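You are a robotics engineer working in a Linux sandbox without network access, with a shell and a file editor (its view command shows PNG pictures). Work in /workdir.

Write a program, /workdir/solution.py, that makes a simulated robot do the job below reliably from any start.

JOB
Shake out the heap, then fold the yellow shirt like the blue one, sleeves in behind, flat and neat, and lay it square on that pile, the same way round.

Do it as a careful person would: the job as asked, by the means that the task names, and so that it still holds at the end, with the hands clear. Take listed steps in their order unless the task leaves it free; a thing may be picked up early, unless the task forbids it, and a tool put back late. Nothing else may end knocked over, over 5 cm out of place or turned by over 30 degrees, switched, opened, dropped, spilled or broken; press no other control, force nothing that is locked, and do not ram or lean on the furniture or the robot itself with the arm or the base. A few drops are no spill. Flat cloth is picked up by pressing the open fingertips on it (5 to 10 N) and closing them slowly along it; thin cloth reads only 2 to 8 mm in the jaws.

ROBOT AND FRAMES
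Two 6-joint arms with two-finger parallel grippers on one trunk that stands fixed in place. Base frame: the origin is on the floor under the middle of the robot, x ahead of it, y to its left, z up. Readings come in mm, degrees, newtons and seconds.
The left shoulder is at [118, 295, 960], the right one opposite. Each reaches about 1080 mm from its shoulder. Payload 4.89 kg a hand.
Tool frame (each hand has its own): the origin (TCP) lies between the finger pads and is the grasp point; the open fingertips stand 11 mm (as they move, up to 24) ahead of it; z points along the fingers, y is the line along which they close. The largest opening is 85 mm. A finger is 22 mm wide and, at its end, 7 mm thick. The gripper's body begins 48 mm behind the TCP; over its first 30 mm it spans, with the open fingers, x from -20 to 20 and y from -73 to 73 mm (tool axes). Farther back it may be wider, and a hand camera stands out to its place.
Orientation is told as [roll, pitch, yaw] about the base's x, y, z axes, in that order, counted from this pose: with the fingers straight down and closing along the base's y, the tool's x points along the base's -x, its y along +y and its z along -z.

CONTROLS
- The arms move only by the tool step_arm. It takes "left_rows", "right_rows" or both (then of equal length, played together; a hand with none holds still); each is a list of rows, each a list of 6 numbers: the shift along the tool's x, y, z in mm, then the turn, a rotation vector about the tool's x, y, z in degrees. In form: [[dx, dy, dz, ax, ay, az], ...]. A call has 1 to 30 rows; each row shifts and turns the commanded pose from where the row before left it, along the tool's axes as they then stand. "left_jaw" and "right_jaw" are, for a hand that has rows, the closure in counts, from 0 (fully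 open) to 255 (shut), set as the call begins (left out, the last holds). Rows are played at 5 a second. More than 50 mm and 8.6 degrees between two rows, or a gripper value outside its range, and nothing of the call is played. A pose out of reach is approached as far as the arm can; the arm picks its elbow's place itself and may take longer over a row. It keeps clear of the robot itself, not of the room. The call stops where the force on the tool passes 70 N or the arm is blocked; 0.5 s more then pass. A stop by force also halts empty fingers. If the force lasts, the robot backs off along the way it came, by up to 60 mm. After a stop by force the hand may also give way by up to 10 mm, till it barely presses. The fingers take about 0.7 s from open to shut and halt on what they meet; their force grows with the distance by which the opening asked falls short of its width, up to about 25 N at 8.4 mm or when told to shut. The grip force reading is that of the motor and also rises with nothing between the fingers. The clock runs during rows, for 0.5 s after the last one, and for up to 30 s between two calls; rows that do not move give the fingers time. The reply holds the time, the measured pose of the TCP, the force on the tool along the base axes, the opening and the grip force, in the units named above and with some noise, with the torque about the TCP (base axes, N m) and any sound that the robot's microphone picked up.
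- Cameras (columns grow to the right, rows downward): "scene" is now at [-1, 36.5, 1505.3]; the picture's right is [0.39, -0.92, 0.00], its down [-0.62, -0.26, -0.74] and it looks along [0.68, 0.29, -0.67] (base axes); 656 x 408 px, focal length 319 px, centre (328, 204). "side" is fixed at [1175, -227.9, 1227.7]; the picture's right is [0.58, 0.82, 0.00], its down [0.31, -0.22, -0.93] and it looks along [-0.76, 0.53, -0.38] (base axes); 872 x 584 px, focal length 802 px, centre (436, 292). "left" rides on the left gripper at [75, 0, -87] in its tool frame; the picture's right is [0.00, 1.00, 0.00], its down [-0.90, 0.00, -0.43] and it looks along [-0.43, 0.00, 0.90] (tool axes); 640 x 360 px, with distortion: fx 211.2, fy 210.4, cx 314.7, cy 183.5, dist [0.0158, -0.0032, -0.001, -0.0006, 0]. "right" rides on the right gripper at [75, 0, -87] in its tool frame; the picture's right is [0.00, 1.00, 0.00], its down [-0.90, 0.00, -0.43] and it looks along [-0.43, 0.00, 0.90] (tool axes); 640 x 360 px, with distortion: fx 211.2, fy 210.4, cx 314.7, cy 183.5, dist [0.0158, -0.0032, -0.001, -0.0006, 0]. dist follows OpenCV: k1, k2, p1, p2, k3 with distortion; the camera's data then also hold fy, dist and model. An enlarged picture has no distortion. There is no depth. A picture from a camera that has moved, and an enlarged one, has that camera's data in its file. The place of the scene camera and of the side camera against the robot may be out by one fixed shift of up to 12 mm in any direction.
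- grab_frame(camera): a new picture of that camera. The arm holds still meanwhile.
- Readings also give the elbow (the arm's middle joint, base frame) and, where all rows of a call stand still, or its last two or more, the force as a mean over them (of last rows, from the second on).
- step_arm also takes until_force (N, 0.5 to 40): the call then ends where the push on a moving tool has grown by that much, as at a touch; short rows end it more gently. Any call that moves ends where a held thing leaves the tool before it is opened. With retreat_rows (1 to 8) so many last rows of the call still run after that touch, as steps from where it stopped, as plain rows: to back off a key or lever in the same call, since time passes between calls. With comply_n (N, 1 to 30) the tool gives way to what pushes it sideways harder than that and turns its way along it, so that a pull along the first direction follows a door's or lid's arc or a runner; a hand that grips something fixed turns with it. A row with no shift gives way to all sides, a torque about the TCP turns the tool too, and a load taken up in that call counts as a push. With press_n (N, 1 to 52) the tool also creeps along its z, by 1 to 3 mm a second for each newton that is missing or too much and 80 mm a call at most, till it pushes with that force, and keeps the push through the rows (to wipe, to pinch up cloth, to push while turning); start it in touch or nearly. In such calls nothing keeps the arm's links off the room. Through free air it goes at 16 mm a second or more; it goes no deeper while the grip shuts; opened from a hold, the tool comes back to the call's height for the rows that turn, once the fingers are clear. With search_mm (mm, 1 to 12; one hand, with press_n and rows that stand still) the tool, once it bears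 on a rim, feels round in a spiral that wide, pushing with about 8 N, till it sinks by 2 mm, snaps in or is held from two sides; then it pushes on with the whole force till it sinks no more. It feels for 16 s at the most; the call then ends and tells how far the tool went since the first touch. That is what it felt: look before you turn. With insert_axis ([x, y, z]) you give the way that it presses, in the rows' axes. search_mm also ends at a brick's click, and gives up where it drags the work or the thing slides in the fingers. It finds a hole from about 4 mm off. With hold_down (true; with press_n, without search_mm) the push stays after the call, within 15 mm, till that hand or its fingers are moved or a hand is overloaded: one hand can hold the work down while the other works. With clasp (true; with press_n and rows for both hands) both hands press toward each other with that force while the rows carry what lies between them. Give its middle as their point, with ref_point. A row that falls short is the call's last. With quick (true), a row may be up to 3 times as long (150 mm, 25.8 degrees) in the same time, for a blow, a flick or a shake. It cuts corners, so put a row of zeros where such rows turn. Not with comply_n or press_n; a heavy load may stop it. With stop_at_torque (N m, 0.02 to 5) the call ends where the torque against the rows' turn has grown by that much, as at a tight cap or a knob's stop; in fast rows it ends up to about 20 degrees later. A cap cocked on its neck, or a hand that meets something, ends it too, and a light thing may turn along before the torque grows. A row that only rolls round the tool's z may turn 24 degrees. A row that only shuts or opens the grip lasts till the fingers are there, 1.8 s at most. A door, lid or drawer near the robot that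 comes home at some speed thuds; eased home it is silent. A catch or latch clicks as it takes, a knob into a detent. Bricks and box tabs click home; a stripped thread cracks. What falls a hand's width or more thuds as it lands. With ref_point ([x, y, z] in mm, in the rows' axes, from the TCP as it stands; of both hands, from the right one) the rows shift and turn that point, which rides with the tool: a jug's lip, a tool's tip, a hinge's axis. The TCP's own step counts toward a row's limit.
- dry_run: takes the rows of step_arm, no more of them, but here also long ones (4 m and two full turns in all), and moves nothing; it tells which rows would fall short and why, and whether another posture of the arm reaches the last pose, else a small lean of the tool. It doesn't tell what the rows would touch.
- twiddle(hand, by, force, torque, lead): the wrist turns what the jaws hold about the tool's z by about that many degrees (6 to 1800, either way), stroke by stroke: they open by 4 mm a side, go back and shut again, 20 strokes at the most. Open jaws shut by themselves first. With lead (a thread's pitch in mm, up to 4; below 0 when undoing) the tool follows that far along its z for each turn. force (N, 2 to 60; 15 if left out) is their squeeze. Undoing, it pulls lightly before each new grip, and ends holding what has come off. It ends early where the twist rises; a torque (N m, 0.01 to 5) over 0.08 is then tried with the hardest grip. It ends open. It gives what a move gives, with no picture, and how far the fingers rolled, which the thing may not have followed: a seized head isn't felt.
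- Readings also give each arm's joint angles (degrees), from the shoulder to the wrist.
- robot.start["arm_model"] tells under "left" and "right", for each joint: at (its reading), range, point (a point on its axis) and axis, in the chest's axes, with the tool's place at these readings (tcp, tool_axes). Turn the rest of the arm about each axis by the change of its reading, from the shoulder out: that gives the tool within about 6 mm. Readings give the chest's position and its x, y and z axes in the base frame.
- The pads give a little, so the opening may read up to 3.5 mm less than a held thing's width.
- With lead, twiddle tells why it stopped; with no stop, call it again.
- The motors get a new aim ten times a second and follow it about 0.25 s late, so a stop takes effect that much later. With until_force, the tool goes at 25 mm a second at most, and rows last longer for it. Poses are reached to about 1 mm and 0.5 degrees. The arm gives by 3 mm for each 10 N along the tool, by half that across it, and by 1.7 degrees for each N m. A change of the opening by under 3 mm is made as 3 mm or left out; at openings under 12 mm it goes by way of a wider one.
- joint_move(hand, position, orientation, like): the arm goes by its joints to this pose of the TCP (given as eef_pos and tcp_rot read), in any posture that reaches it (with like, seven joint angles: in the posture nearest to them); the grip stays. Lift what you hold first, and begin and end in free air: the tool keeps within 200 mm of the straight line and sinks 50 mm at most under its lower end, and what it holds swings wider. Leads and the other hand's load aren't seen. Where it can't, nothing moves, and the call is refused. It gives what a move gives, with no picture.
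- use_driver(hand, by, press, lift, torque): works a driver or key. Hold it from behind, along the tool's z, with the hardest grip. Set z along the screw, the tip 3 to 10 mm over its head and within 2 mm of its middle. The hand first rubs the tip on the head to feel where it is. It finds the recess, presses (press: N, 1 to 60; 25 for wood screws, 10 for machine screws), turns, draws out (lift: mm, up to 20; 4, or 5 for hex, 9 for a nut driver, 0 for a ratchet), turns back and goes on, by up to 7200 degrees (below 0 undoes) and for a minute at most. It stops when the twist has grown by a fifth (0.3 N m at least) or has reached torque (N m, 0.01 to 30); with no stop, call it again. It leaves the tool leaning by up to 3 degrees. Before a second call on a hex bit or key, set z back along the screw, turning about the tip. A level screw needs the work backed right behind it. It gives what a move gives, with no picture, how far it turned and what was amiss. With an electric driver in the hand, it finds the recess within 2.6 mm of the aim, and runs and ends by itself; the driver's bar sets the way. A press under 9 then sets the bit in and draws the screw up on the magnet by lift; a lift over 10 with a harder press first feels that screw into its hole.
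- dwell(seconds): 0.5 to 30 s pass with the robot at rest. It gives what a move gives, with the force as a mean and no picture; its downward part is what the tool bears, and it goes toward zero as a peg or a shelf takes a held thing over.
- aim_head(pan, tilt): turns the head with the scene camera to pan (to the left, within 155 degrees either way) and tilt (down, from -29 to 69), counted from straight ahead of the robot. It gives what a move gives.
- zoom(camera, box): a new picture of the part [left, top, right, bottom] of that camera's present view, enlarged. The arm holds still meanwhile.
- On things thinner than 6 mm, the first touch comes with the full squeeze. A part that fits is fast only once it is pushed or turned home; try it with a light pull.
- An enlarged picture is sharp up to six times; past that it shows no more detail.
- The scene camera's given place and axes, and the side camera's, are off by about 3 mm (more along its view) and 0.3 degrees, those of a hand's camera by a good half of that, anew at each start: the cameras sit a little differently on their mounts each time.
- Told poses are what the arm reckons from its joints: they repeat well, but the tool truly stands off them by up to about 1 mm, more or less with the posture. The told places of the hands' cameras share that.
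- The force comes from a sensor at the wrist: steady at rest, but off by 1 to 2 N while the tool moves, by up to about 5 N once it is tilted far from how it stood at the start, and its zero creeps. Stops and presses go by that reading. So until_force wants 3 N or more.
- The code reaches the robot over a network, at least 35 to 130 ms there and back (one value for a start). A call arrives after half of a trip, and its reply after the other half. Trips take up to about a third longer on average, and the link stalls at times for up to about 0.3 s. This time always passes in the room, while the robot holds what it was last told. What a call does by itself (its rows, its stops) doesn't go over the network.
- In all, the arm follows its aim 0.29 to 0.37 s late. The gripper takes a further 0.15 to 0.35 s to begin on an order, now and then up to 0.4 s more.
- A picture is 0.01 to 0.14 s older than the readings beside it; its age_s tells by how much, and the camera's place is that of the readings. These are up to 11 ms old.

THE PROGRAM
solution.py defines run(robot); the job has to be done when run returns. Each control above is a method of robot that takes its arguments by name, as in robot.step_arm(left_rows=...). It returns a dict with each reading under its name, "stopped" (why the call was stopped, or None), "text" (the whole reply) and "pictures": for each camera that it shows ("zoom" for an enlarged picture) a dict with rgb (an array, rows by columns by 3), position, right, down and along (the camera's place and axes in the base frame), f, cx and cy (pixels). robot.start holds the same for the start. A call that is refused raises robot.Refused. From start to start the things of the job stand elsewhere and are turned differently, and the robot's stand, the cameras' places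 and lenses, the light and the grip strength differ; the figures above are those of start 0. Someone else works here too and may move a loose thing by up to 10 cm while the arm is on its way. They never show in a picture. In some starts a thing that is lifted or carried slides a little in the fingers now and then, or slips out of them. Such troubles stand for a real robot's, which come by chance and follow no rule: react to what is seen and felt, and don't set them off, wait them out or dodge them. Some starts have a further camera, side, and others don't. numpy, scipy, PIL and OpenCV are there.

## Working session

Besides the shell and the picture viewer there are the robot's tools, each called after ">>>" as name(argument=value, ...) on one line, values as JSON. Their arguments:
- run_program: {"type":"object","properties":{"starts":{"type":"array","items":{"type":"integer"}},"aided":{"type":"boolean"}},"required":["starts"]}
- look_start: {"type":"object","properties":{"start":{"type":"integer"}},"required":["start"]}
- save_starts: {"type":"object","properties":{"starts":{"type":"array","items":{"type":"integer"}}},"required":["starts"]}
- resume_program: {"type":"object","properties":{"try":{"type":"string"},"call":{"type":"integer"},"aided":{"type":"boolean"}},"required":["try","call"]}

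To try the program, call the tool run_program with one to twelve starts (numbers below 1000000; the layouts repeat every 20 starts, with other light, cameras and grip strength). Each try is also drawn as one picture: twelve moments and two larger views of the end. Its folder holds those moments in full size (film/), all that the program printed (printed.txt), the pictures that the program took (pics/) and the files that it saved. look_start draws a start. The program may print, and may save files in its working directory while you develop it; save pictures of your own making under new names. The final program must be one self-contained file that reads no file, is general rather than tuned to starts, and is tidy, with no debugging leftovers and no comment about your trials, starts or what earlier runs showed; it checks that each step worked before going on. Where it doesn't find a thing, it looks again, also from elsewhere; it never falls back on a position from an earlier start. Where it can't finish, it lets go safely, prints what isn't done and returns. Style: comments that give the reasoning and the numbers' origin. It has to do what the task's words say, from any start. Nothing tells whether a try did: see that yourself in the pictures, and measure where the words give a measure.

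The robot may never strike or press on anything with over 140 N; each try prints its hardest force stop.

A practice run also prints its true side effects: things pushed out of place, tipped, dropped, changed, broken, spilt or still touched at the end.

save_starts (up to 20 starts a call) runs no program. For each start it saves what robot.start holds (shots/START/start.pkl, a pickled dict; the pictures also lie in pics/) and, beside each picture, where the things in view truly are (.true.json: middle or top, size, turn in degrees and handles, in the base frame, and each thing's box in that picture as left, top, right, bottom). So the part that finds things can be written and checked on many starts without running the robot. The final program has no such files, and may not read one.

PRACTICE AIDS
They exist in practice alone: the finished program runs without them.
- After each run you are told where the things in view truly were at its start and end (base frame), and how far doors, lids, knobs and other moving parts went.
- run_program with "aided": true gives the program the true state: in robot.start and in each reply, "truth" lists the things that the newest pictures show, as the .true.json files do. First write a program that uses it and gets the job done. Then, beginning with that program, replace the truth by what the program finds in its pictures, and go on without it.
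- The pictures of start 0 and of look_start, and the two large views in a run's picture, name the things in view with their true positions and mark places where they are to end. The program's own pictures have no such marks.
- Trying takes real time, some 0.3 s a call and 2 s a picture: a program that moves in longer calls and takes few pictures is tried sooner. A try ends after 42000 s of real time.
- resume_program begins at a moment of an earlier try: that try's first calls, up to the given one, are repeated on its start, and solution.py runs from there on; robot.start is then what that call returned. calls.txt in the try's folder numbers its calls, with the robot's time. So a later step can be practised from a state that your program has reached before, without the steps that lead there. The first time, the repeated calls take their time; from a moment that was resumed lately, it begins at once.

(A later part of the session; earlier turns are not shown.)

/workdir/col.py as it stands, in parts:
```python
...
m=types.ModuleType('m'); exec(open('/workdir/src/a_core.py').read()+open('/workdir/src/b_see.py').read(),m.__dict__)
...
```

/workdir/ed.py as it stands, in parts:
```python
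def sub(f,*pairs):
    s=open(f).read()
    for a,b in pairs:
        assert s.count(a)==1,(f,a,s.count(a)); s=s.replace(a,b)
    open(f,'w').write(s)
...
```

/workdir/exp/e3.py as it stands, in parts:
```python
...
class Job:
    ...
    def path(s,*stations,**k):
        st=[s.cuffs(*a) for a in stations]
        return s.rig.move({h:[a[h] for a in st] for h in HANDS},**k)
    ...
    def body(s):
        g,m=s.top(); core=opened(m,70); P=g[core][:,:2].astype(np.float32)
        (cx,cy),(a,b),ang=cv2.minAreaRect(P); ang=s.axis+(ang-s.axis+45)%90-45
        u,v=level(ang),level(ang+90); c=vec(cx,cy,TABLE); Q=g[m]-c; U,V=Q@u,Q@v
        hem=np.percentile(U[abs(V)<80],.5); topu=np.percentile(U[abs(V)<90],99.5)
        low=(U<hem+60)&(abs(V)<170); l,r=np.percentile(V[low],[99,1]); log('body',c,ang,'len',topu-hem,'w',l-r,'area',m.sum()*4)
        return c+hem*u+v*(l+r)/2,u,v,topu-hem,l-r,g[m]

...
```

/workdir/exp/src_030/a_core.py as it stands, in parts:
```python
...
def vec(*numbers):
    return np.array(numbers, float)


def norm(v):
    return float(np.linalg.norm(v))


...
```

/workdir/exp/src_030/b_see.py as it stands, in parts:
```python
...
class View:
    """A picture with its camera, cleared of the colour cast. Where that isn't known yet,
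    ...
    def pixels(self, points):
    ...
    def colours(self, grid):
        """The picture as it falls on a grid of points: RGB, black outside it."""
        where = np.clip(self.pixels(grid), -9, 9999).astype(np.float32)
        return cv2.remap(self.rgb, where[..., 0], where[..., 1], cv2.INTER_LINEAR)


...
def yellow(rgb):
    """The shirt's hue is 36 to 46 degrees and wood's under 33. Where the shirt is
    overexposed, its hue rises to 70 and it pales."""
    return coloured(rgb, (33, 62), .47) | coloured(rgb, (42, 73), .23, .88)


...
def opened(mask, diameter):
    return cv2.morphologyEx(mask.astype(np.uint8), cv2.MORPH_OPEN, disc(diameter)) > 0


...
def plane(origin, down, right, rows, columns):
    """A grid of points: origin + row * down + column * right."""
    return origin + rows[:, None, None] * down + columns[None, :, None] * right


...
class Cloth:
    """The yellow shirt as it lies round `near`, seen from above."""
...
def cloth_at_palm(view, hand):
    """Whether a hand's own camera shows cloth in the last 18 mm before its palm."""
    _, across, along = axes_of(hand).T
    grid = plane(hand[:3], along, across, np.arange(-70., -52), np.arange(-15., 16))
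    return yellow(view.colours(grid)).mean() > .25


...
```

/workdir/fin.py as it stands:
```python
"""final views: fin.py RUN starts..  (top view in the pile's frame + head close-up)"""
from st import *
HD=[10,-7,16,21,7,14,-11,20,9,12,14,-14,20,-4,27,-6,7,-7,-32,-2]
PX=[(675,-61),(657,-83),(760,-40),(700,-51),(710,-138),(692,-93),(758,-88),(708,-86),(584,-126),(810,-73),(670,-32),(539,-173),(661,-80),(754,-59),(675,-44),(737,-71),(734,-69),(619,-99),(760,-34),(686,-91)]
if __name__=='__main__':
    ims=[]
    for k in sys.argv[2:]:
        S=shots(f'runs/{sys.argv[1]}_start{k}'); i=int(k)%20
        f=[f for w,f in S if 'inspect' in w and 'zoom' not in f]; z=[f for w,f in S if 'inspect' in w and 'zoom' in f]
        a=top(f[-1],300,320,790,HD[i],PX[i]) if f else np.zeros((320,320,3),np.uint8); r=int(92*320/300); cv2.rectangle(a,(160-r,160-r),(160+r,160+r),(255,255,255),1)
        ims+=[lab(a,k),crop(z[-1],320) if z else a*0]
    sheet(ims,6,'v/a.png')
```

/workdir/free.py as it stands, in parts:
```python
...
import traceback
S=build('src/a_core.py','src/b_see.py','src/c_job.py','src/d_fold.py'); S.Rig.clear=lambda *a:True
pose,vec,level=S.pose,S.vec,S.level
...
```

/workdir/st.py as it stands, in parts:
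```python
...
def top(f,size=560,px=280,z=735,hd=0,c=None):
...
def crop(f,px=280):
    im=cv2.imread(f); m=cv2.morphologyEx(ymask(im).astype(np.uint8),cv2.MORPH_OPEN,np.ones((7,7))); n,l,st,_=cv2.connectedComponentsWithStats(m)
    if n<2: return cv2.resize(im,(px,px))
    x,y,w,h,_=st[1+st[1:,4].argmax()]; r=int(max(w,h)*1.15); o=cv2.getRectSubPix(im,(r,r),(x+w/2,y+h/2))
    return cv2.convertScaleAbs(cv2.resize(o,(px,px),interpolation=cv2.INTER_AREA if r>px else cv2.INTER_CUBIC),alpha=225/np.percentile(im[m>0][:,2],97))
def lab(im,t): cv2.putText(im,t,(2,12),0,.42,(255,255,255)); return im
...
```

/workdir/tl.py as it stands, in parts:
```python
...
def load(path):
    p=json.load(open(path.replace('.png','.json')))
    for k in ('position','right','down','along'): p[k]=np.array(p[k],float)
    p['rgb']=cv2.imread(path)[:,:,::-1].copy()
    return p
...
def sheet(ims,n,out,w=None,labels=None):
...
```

View /workdir/v/a.png

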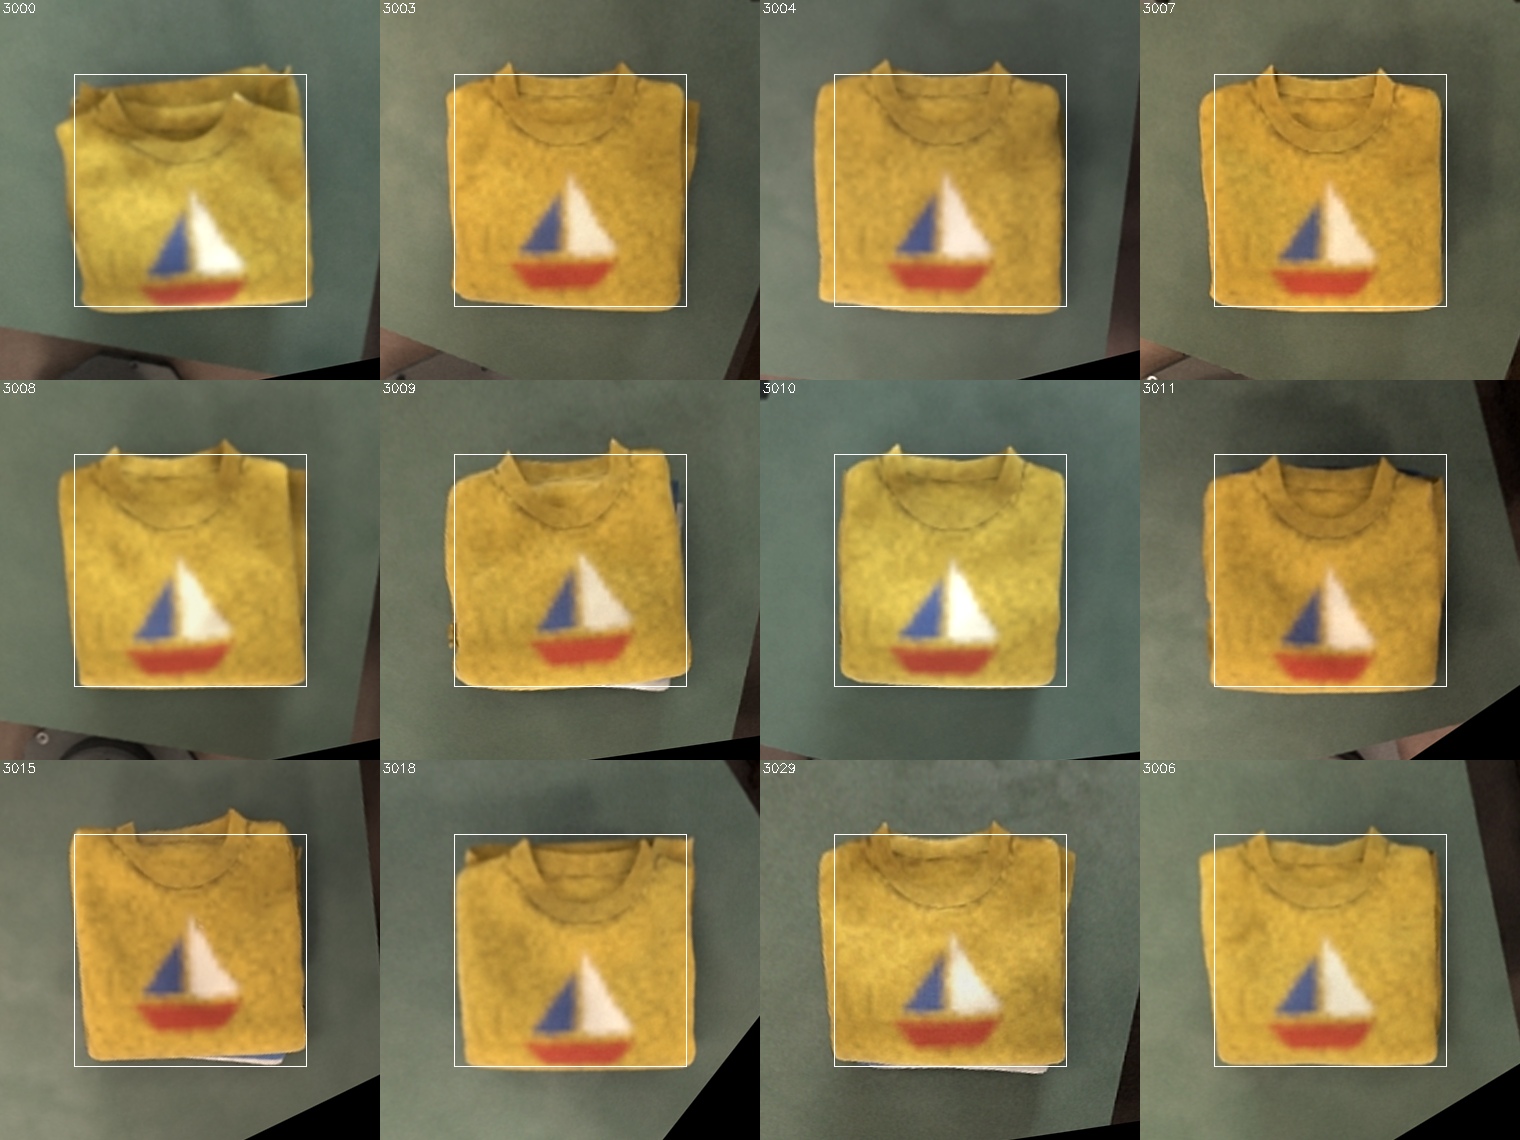

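```bash
cd /workdir; export OMP_NUM_THREADS=1; ls runs/030_start3000/pics | grep png | tr '\n' ' '; echo; ls runs/030_start3007/pics | grep png | tr '\n' ' '; echo;  ls runs/030_start3011/pics | grep png | tr '\n' ' '
```

```text
000_left.png 000_right.png 000_scene.png 000_side.png 003_scene.png 005_left.png 008_scene.png 010_scene.png 020_right.png 021_zoom.png 026_right.png 027_zoom.png 028_zoom.png 030_scene.png 032_left.png 039_zoom.png 040_left.png 048_zoom.png 049_right.png 056_zoom.png 059_zoom.png 060_zoom.png 065_left.png 066_right.png 068_left.png 069_zoom.png 076_zoom.png 083_left.png 084_zoom.png 103_left.png 104_zoom.png 114_left.png 115_zoom.png 124_left.png 125_zoom.png 131_right.png 137_left.png 138_zoom.png 146_left.png 147_zoom.png 149_right.png 150_zoom.png 161_zoom.png 162_zoom.png 165_zoom.png 177_right.png 180_left.png 181_right.png 182_zoom.png 184_scene.png 186_right.png 192_zoom.png 193_left.png 199_zoom.png 200_right.png 205_zoom.png 206_right.png 212_zoom.png 213_zoom.png 217_left.png 218_right.png 220_left.png 221_zoom.png 227_zoom.png 233_left.png 234_zoom.png 239_zoom.png 246_left.png 247_zoom.png 258_left.png 259_zoom.png 268_left.png 269_zoom.png 274_right.png 279_left.png 280_zoom.png 288_left.png 289_zoom.png 291_right.png 292_zoom.png 302_zoom.png 303_zoom.png 306_zoom.png 317_right.png 
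000_left.png 000_right.png 000_scene.png 000_side.png 003_scene.png 005_left.png 008_scene.png 010_scene.png 020_right.png 021_zoom.png 026_right.png 027_zoom.png 028_zoom.png 031_scene.png 033_left.png 040_zoom.png 041_left.png 049_zoom.png 050_right.png 057_zoom.png 060_zoom.png 061_zoom.png 066_left.png 067_right.png 070_left.png 071_zoom.png 073_left.png 074_right.png 075_zoom.png 077_scene.png 079_right.png 081_left.png 082_right.png 083_zoom.png 086_scene.png 088_right.png 095_zoom.png 096_left.png 098_zoom.png 099_left.png 104_zoom.png 105_left.png 111_zoom.png 114_zoom.png 115_zoom.png 120_left.png 121_right.png 123_left.png 124_zoom.png 130_zoom.png 137_left.png 138_zoom.png 140_left.png 141_zoom.png 147_zoom.png 154_left.png 155_zoom.png 168_left.png 169_zoom.png 178_left.png 179_zoom.png 185_right.png 191_left.png 192_zoom.png 200_left.png 201_zoom.png 203_right.png 204_zoom.png 214_zoom.png 215_zoom.png 219_zoom.png 222_zoom.png 233_right.png 
000_left.png 000_right.png 000_scene.png 000_side.png 003_scene.png 005_left.png 007_scene.png 009_scene.png 019_right.png 020_zoom.png 025_right.png 026_zoom.png 027_zoom.png 030_scene.png 032_right.png 039_zoom.png 040_left.png 048_zoom.png 049_right.png 054_zoom.png 055_right.png 062_zoom.png 063_zoom.png 068_left.png 069_right.png 071_left.png 072_zoom.png 079_zoom.png 087_left.png 088_zoom.png 104_left.png 105_zoom.png 114_left.png 115_zoom.png 121_right.png 127_left.png 128_zoom.png 137_left.png 138_zoom.png 140_right.png 141_zoom.png 152_zoom.png 153_zoom.png 156_zoom.png 168_right.png 171_left.png 172_right.png 173_zoom.png 175_scene.png 177_right.png 182_zoom.png 183_left.png 190_zoom.png 191_right.png 196_zoom.png 197_right.png 203_zoom.png 204_zoom.png 208_left.png 209_right.png 211_left.png 212_zoom.png 218_zoom.png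 225_left.png 226_zoom.png 228_left.png 229_zoom.png 234_zoom.png 241_left.png 242_zoom.png 254_left.png 255_zoom.png 264_left.png 265_zoom.png 270_right.png 276_left.png 277_zoom.png 284_left.png 285_zoom.png 287_right.png 288_zoom.png 298_zoom.png 299_zoom.png 302_zoom.png 306_zoom.png 316_right.png 
```

```bash
cd /workdir; export OMP_NUM_THREADS=1; cat > raw.py <<'E'
"""raw.py cols size RUN:start:n,n ..."""
from fin import *
ims=[]; s=int(sys.argv[2])
for spec in sys.argv[3:]:
    r,k,ns=spec.split(':')
    for n in ns.split(','):
        f=glob.glob(f'runs/{r}_start{k}/pics/{int(n):03d}_*.png')[0]; im=cv2.imread(f)
        ims.append(lab(crop(f,s) if 'zoom' in f or 'scene' in f else cv2.resize(im[:,140:500],(s,s),interpolation=cv2.INTER_AREA),f'{k} {n}'))
sheet(ims,int(sys.argv[1]),'v/a.png')
E
python3 raw.py 6 255 030:3000:124,137,146,161,165,177 030:3000:268,279,288,302,306,317 030:3011:114,127,137,152,156,168 030:3007:66,67,70,71,77,79 030:3007:86,88,95,96,98,99
```

```text
(no output)
```

View /workdir/v/a.png

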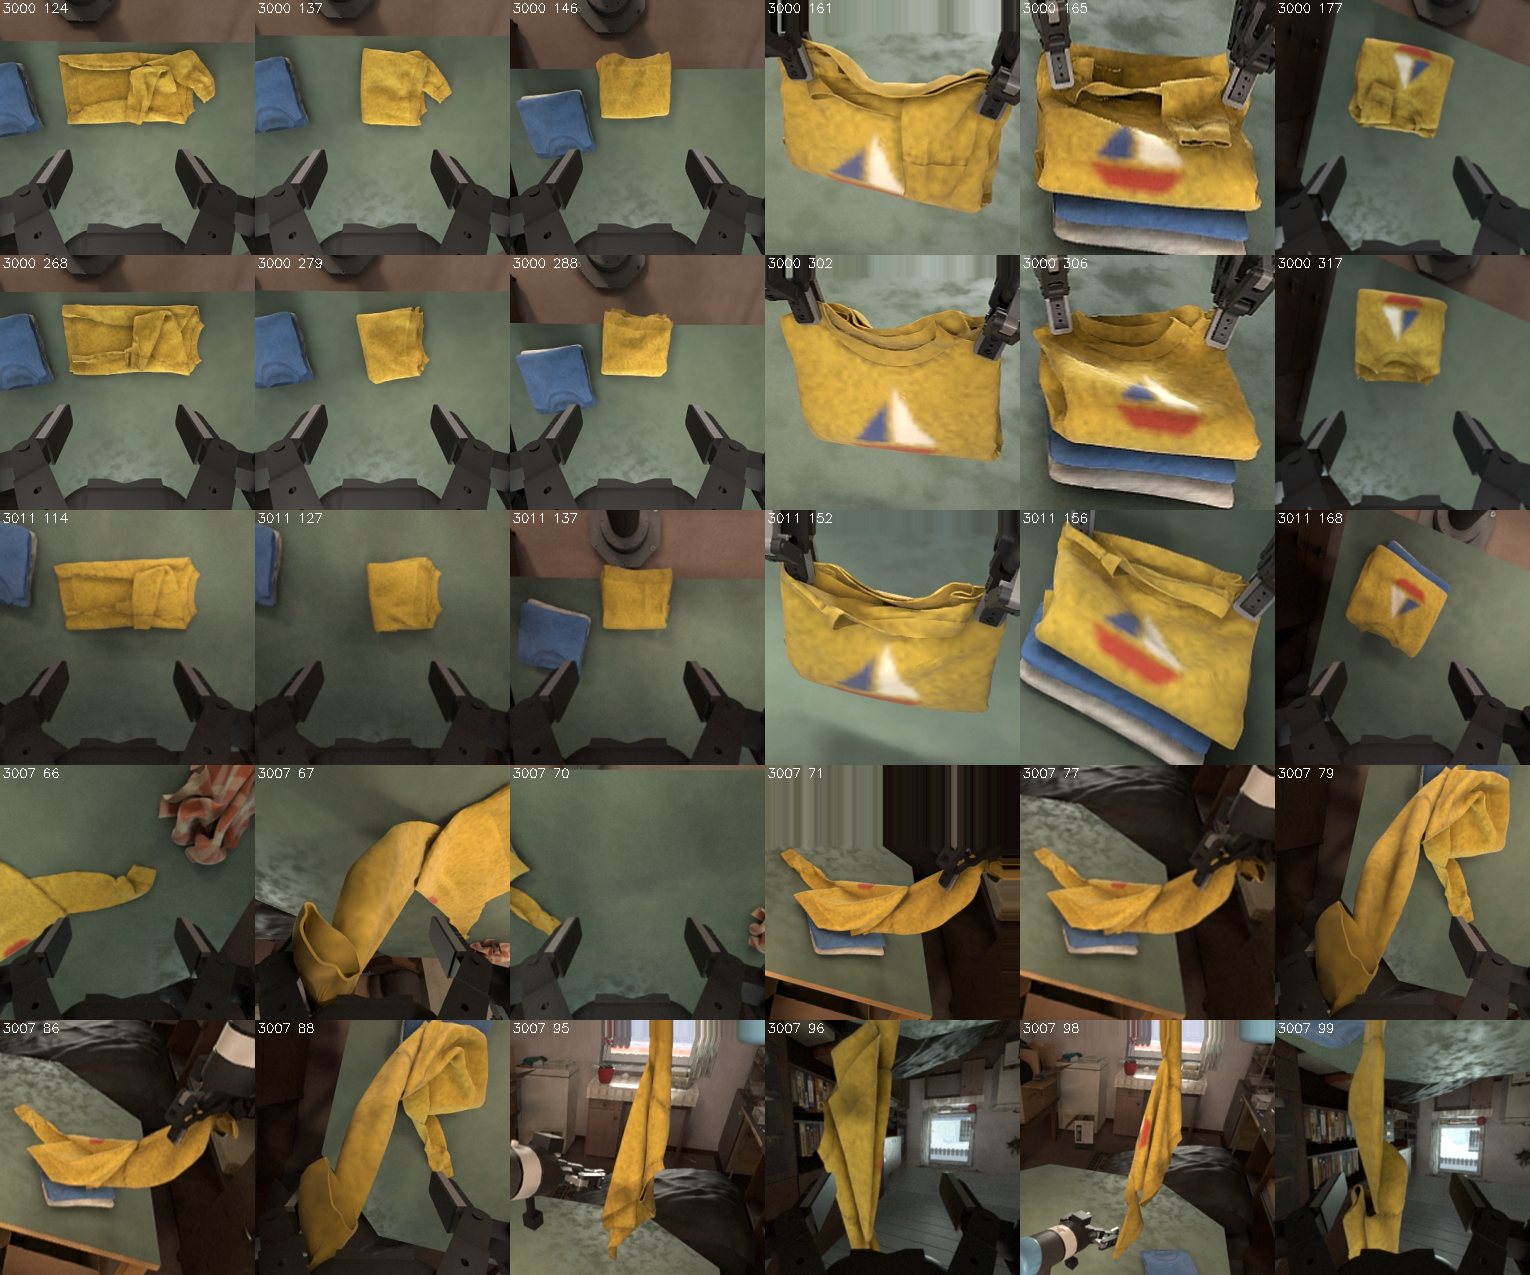

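```bash
cd /workdir; export OMP_NUM_THREADS=1; cat > /tmp/palm.py <<'E'
import sys; sys.path.insert(0,'/workdir')
from col import *
def tool(p):
    R,D,A=(np.array(p[k]) for k in('right','down','along'))
    z=-0.43*D+0.90*A; x=-0.90*D-0.43*A; z/=np.linalg.norm(z); x/=np.linalg.norm(x)
    return np.array(p['position'])-75*x+87*z+24*z, R, z
def share(f,al,ac):
    p=load(f); v=m.View(p,np.ones(3)); tip,y,z=tool(p)
    g=m.plane(tip,z,y,np.arange(*al,1.),np.arange(-ac,ac+1.)); return m.yellow(v.colours(g)),v,g
if __name__=='__main__':
    ims=[]
    for f in ('030_start3007/pics/067_right','030_start3007/pics/074_right','030_start3007/pics/082_right','027_start2001/pics/066_right','027_start2002/pics/164_right','030_start3007/pics/066_left','030_start3007/pics/121_right','030_start3000/pics/066_right'):
        f='runs/'+f+'.png'; im=cv2.imread(f)
        for al,ac,c in (((-70,-52),15,(0,0,255)),((-70,-58),38,(0,255,0))):
            s,v,g=share(f,al,ac); px=v.pixels(np.array([g[0,0],g[0,-1],g[-1,-1],g[-1,0]])).astype(np.int32); cv2.polylines(im,[px],True,c); print(f,al,ac,s.mean().round(2),s.sum())
        ims.append(im[100:,130:510])
    cv2.imwrite('v/a.png',np.vstack([np.hstack(ims[:4]),np.hstack(ims[4:])]))
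E
python3 /tmp/palm.py
```

```text
runs/030_start3007/pics/067_right.png (-70, -52) 15 0.11 59
runs/030_start3007/pics/067_right.png (-70, -58) 38 0.26 240
runs/030_start3007/pics/074_right.png (-70, -52) 15 0.2 114
runs/030_start3007/pics/074_right.png (-70, -58) 38 0.27 250
runs/030_start3007/pics/082_right.png (-70, -52) 15 0.1 54
runs/030_start3007/pics/082_right.png (-70, -58) 38 0.23 214
runs/027_start2001/pics/066_right.png (-70, -52) 15 0.69 387
runs/027_start2001/pics/066_right.png (-70, -58) 38 0.23 211
runs/027_start2002/pics/164_right.png (-70, -52) 15 0.28 155
runs/027_start2002/pics/164_right.png (-70, -58) 38 0.19 177
runs/030_start3007/pics/066_left.png (-70, -52) 15 0.0 0
runs/030_start3007/pics/066_left.png (-70, -58) 38 0.0 0
runs/030_start3007/pics/121_right.png (-70, -52) 15 0.0 0
runs/030_start3007/pics/121_right.png (-70, -58) 38 0.0 3
runs/030_start3000/pics/066_right.png (-70, -52) 15 0.0 0
runs/030_start3000/pics/066_right.png (-70, -58) 38 0.0 0
```

View /workdir/v/a.png

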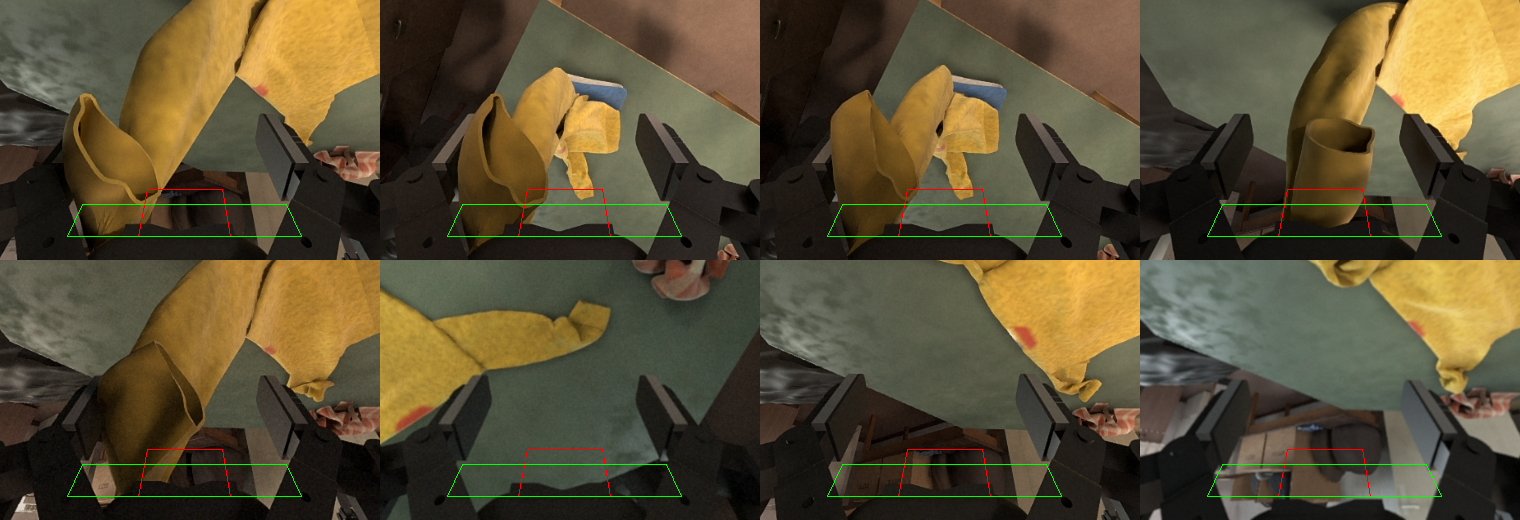

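```bash
cd /workdir; export OMP_NUM_THREADS=1; cat > /tmp/palm2.py <<'E'
import sys; sys.path.insert(0,'/tmp'); from palm import *
out=[]
for d in sorted(glob.glob('runs/027_*')+glob.glob('runs/030_*')+glob.glob('runs/023_*')+glob.glob('runs/022_*')+glob.glob('runs/024_*')+glob.glob('runs/025_*')):
    F=[f for f in sorted(glob.glob(d+'/pics/*.png')) if '/000_' not in f]
    if not F: continue
    try: cast={c:m.View(load([f for f in F if c in f][0])).cast for c in('left','right')}
    except Exception: continue
    for a,b in zip(F,F[1:]):
        if 'left' in a and 'right' in b and int(b[-13:-10])-int(a[-12:-9])==1:
            for f,c in((a,'left'),(b,'right')):
                p=load(f); v=m.View(p,cast[c]); tip,y,z=tool(p)
                r=[m.yellow(v.colours(m.plane(tip,z,y,np.arange(*al,1.),np.arange(-ac,ac+1.)))) for al,ac in(((-70,-52),15),((-70,-58),38))]
                out.append((r[1].mean(),m.opened(r[1],5).mean(),r[0].mean(),f))
out.sort(reverse=True); print(len(out))
for o in out[:22]: print(np.round(o[:3],2),o[3])
E
python3 /tmp/palm2.py
```

```text
104
[0.36 0.36 0.87] runs/023_start1012/pics/072_right.png
[0.33 0.33 0.76] runs/022_start214/pics/075_right.png
[0.27 0.27 0.19] runs/030_start3007/pics/074_right.png
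[0.26 0.26 0.11] runs/030_start3007/pics/067_right.png
[0.23 0.23 0.09] runs/030_start3007/pics/082_right.png
[0.22 0.21 0.68] runs/027_start2001/pics/066_right.png
[0.19 0.19 0.3 ] runs/027_start2002/pics/164_right.png
[0.14 0.13 0.4 ] runs/024_start1012/pics/067_right.png
[0.13 0.11 0.08] runs/027_start2002/pics/174_right.png
[0.09 0.08 0.  ] runs/027_start2014/pics/108_right.png
[0.08 0.07 0.01] runs/027_start2002/pics/129_right.png
[0.03 0.   0.  ] runs/023_start1006/pics/089_right.png
[0.03 0.   0.  ] runs/023_start1006/pics/087_right.png
[0.02 0.02 0.  ] runs/027_start2012/pics/063_left.png
[0.02 0.02 0.  ] runs/027_start2016/pics/065_left.png
[0. 0. 0.] runs/027_start2002/pics/064_right.png
[0. 0. 0.] runs/030_start3011/pics/069_right.png
[0. 0. 0.] runs/030_start3011/pics/209_right.png
[0. 0. 0.] runs/027_start2011/pics/208_right.png
[0. 0. 0.] runs/027_start2016/pics/066_right.png
[0. 0. 0.] runs/030_start3011/pics/208_left.png
[0. 0. 0.] runs/030_start3007/pics/121_right.png
```

```bash
cd /workdir; export OMP_NUM_THREADS=1; python3 - <<'E'
import sys; sys.path.insert(0,'/tmp'); from palm import *
ims=[]
for f in ('024_start1012/pics/067_right','027_start2002/pics/174_right','027_start2014/pics/108_right','027_start2002/pics/129_right','023_start1006/pics/089_right','027_start2012/pics/063_left','023_start1012/pics/072_right','022_start214/pics/075_right'):
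    f='runs/'+f+'.png'; im=cv2.imread(f)
    for al,ac,c in (((-70,-52),15,(0,0,255)),((-70,-58),38,(0,255,0))):
        s,v,g=share(f,al,ac); px=v.pixels(np.array([g[0,0],g[0,-1],g[-1,-1],g[-1,0]])).astype(np.int32); cv2.polylines(im,[px],True,c)
    ims.append(im[100:,130:510])
cv2.imwrite('v/a.png',np.vstack([np.hstack(ims[:4]),np.hstack(ims[4:])]))
E
```

```text
(no output)
```

View /workdir/v/a.png

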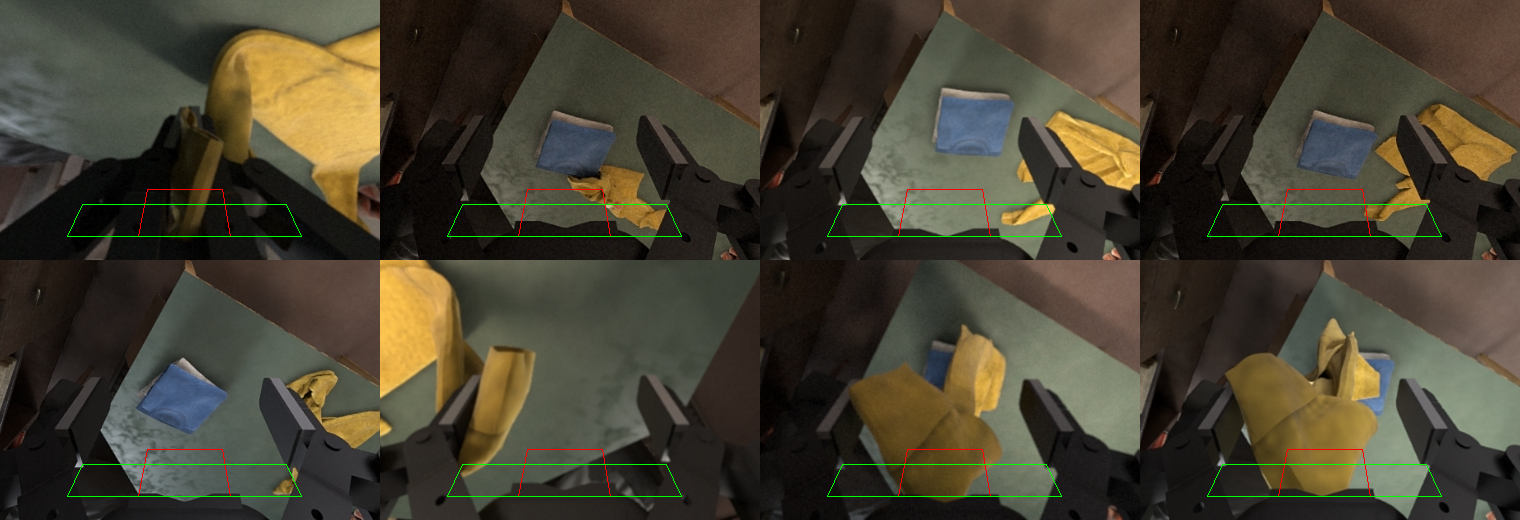

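```bash
cd /workdir; export OMP_NUM_THREADS=1; python3 - <<'E'
from ed import *
sub('src/b_see.py',
('''    """Whether a hand's own camera shows cloth in the last 18 mm before its palm."""''','''    """Whether a hand's own camera shows cloth in the last 12 mm before its palm. A sleeve
    fills a fifth of the width between the open knuckles, or more."""'''),
('''np.arange(-70., -52), np.arange(-15., 16))
    return yellow(view.colours(grid)).mean() > .25''','''np.arange(-70., -58), np.arange(-38., 39))
    return yellow(view.colours(grid)).mean() > .1'''))
E
for s in 2001 2002 2005 2006 2009 2011 2012 2013 2014 2016 2017 2019; do echo $s $(grep -E "^top" runs/027_start$s/log.txt | tail -1); done; python3 - <<'E'
from fin import *
ims=[]
for n,z in ((246,735),(258,738),(268,738),(274,738),(279,745),(288,745)):
    f=glob.glob(f'runs/030_start3000/pics/{n}_*.png')[0]
    ims.append(lab(top(f,560,500,z,0,(680,260)),str(n)))
sheet(ims,3,'v/a.png')
E
```

```text
2001 top [345.89, -1.66] 351.82 0.56 168.73
2002 top [348.99, 20.04] 356.0 -0.01 168.11
2005 top [352.02, -4.93] 354.0 1.15 164.01
2006 top [349.04, -9.98] 350.01 1.43 170.02
2009 top [342.96, -5.46] 347.97 2.16 172.1
2011 top [349.36, 3.78] 353.4 -0.27 172.03
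2012 top [352.91, 8.56] 351.17 -0.85 166.15
2013 top [355.99, -6.94] 351.02 1.64 168.02
2014 top [338.95, 11.58] 350.39 -1.06 177.49
2016 top [347.36, -19.43] 343.53 0.36 169.98
2017 top [354.33, 20.84] 357.87 -1.69 169.92
2019 top [345.79, -8.09] 352.95 0.57 164.95
```

View /workdir/v/a.png

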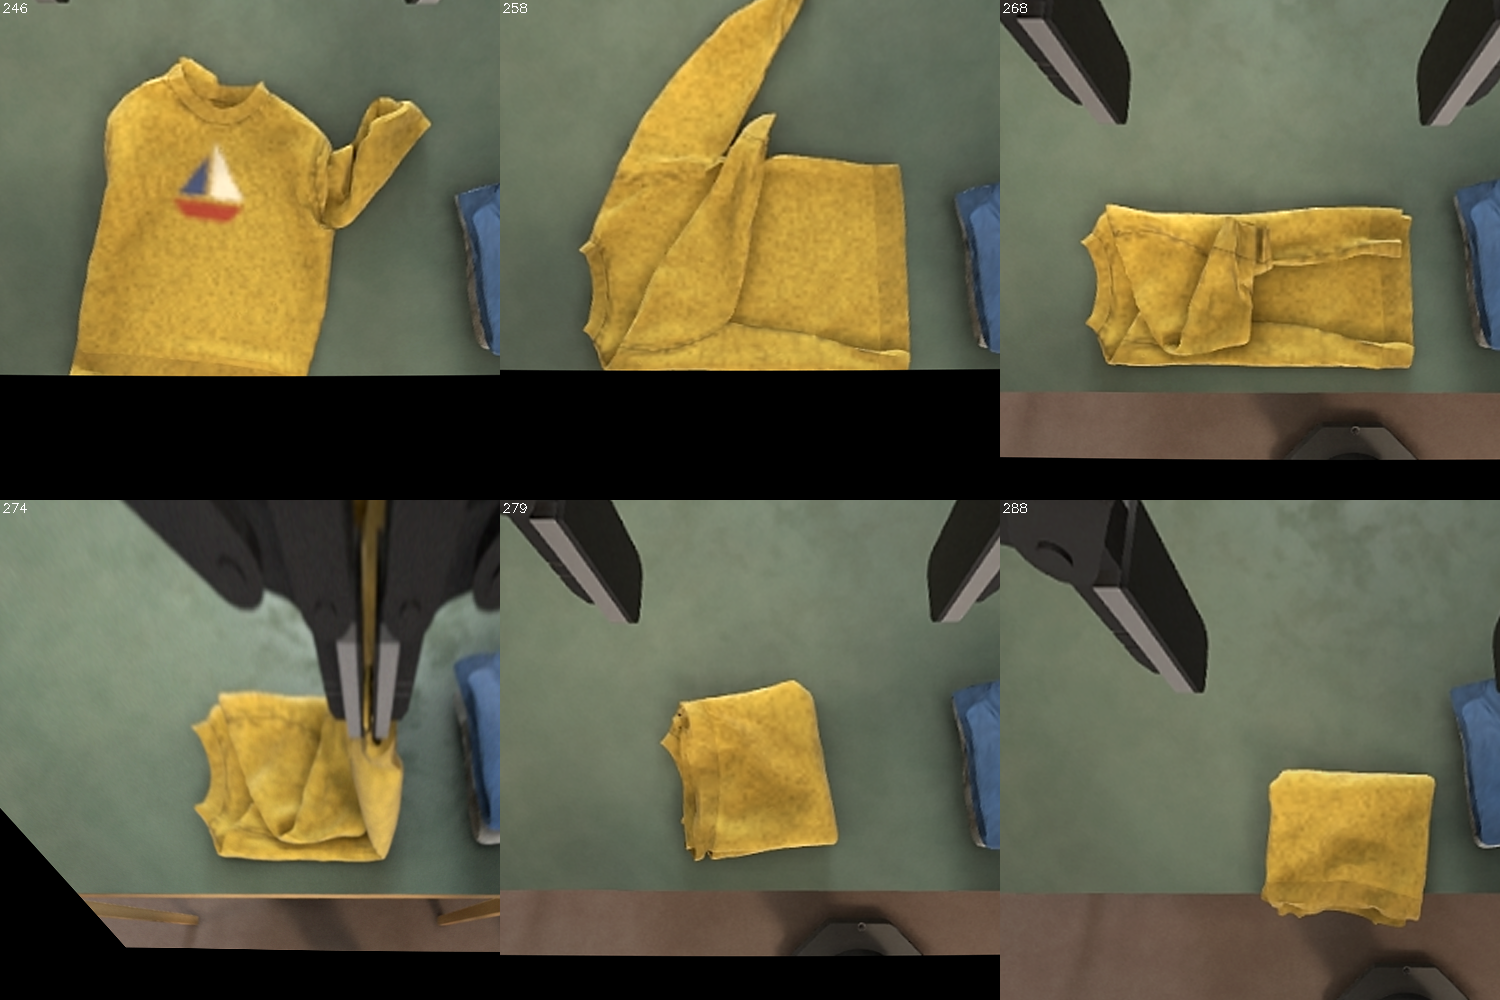

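```bash
cd /workdir; export OMP_NUM_THREADS=1; python3 meas.py 023 1000 1003 1004 1006 1007 1008 1009 1010 1012 1014 1015 1018 | awk '{print $1,$(NF-1),$NF}' | tr '\n' ';'; echo; cat > /tmp/sec.py <<'E'
import sys; sys.path.insert(0,'/workdir')
from col import *
for d in sorted(glob.glob('runs/027_*')+glob.glob('runs/030_*')+glob.glob('runs/023_*')):
    F=[f for f in sorted(glob.glob(d+'/pics/*_left.png')) if '/000_' not in f]
    cast=m.View(load(F[0])).cast; out=[]
    for f in F:
        p=load(f)
        if abs(p['position'][2]-1235)<8 and p['along'][2]<-.8:   # the look before the second side
            c=m.Cloth(m.View(p,cast),m.vec(690,300,735)); P=c.points
            x0=P[:,0].min(); body=P[P[:,0]<x0+30]; 
            out.append(f"{f[-12:-9]}: len {np.ptp(body[:,1]):.0f} beyond {P[:,1].max()-body[:,1].max():.0f} total {P[:,1].max()-body[:,1].min():.0f} x0 {x0:.0f}")
    print(d[5:],' | '.join(out))
E
python3 /tmp/sec.py
```

```text
1000 4 8;1003 0 392;1004 0 48;1006 0 676;1007 28 40;1008 0 100;1009 132 1044;1010 0 48;1012 0 32;1014 0 144;1015 0 436;1018 0 308;near crease crC;mean 13.7 273.0;sd 36.5 306.8;
023_start1000 095: len 372 beyond 4 total 376 x0 544
023_start1003 096: len 366 beyond 8 total 374 x0 542
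023_start1004 094: len 368 beyond 2 total 370 x0 546
023_start1006 163: len 368 beyond 4 total 372 x0 522
023_start1007 112: len 362 beyond 8 total 370 x0 544
023_start1008 094: len 376 beyond 2 total 378 x0 524
023_start1009 100: len 370 beyond 2 total 372 x0 542
023_start1010 094: len 368 beyond 6 total 374 x0 522
023_start1012 151: len 358 beyond 8 total 366 x0 524
023_start1014 095: len 364 beyond 8 total 372 x0 526 | 254: len 342 beyond 10 total 352 x0 524 | 398: len 368 beyond 2 total 370 x0 524
023_start1015 104: len 368 beyond 6 total 374 x0 522
023_start1018 097: len 374 beyond 4 total 378 x0 522
027_start2001 153: len 364 beyond 10 total 374 x0 524
027_start2002 123: len 334 beyond 6 total 340 x0 520 | 250: len 368 beyond 10 total 378 x0 518
027_start2005 144: len 360 beyond 16 total 376 x0 522
027_start2006 098: len 360 beyond 16 total 376 x0 524
027_start2009 103: len 362 beyond 6 total 368 x0 548
027_start2011 100: len 360 beyond 18 total 378 x0 520 | 252: len 360 beyond 10 total 370 x0 524
027_start2012 100: len 376 beyond 6 total 382 x0 520
027_start2013 100: len 366 beyond 12 total 378 x0 520
027_start2014 103: len 368 beyond 34 total 402 x0 524 | 179: len 366 beyond 2 total 368 x0 524
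027_start2016 102: len 360 beyond 12 total 372 x0 522
027_start2017 120: len 352 beyond 14 total 366 x0 522
027_start2019 098: len 358 beyond 14 total 372 x0 522
030_start3000 103: len 392 beyond 22 total 414 x0 546 | 258: len 354 beyond 14 total 368 x0 544
030_start3003 100: len 360 beyond 12 total 372 x0 542
030_start3004 095: len 358 beyond 12 total 370 x0 550
030_start3006 095: len 360 beyond 12 total 372 x0 520
030_start3007 168: len 364 beyond 12 total 376 x0 544
030_start3008 124: len 358 beyond 16 total 374 x0 520
030_start3009 100: len 360 beyond 10 total 370 x0 544
030_start3010 100: len 366 beyond 10 total 376 x0 518
030_start3011 104: len 368 beyond 8 total 376 x0 524 | 254: len 364 beyond 6 total 370 x0 526
030_start3015 098: len 362 beyond 14 total 376 x0 520
030_start3018 097: len 366 beyond 10 total 376 x0 522
030_start3029 103: len 358 beyond 10 total 368 x0 546
```

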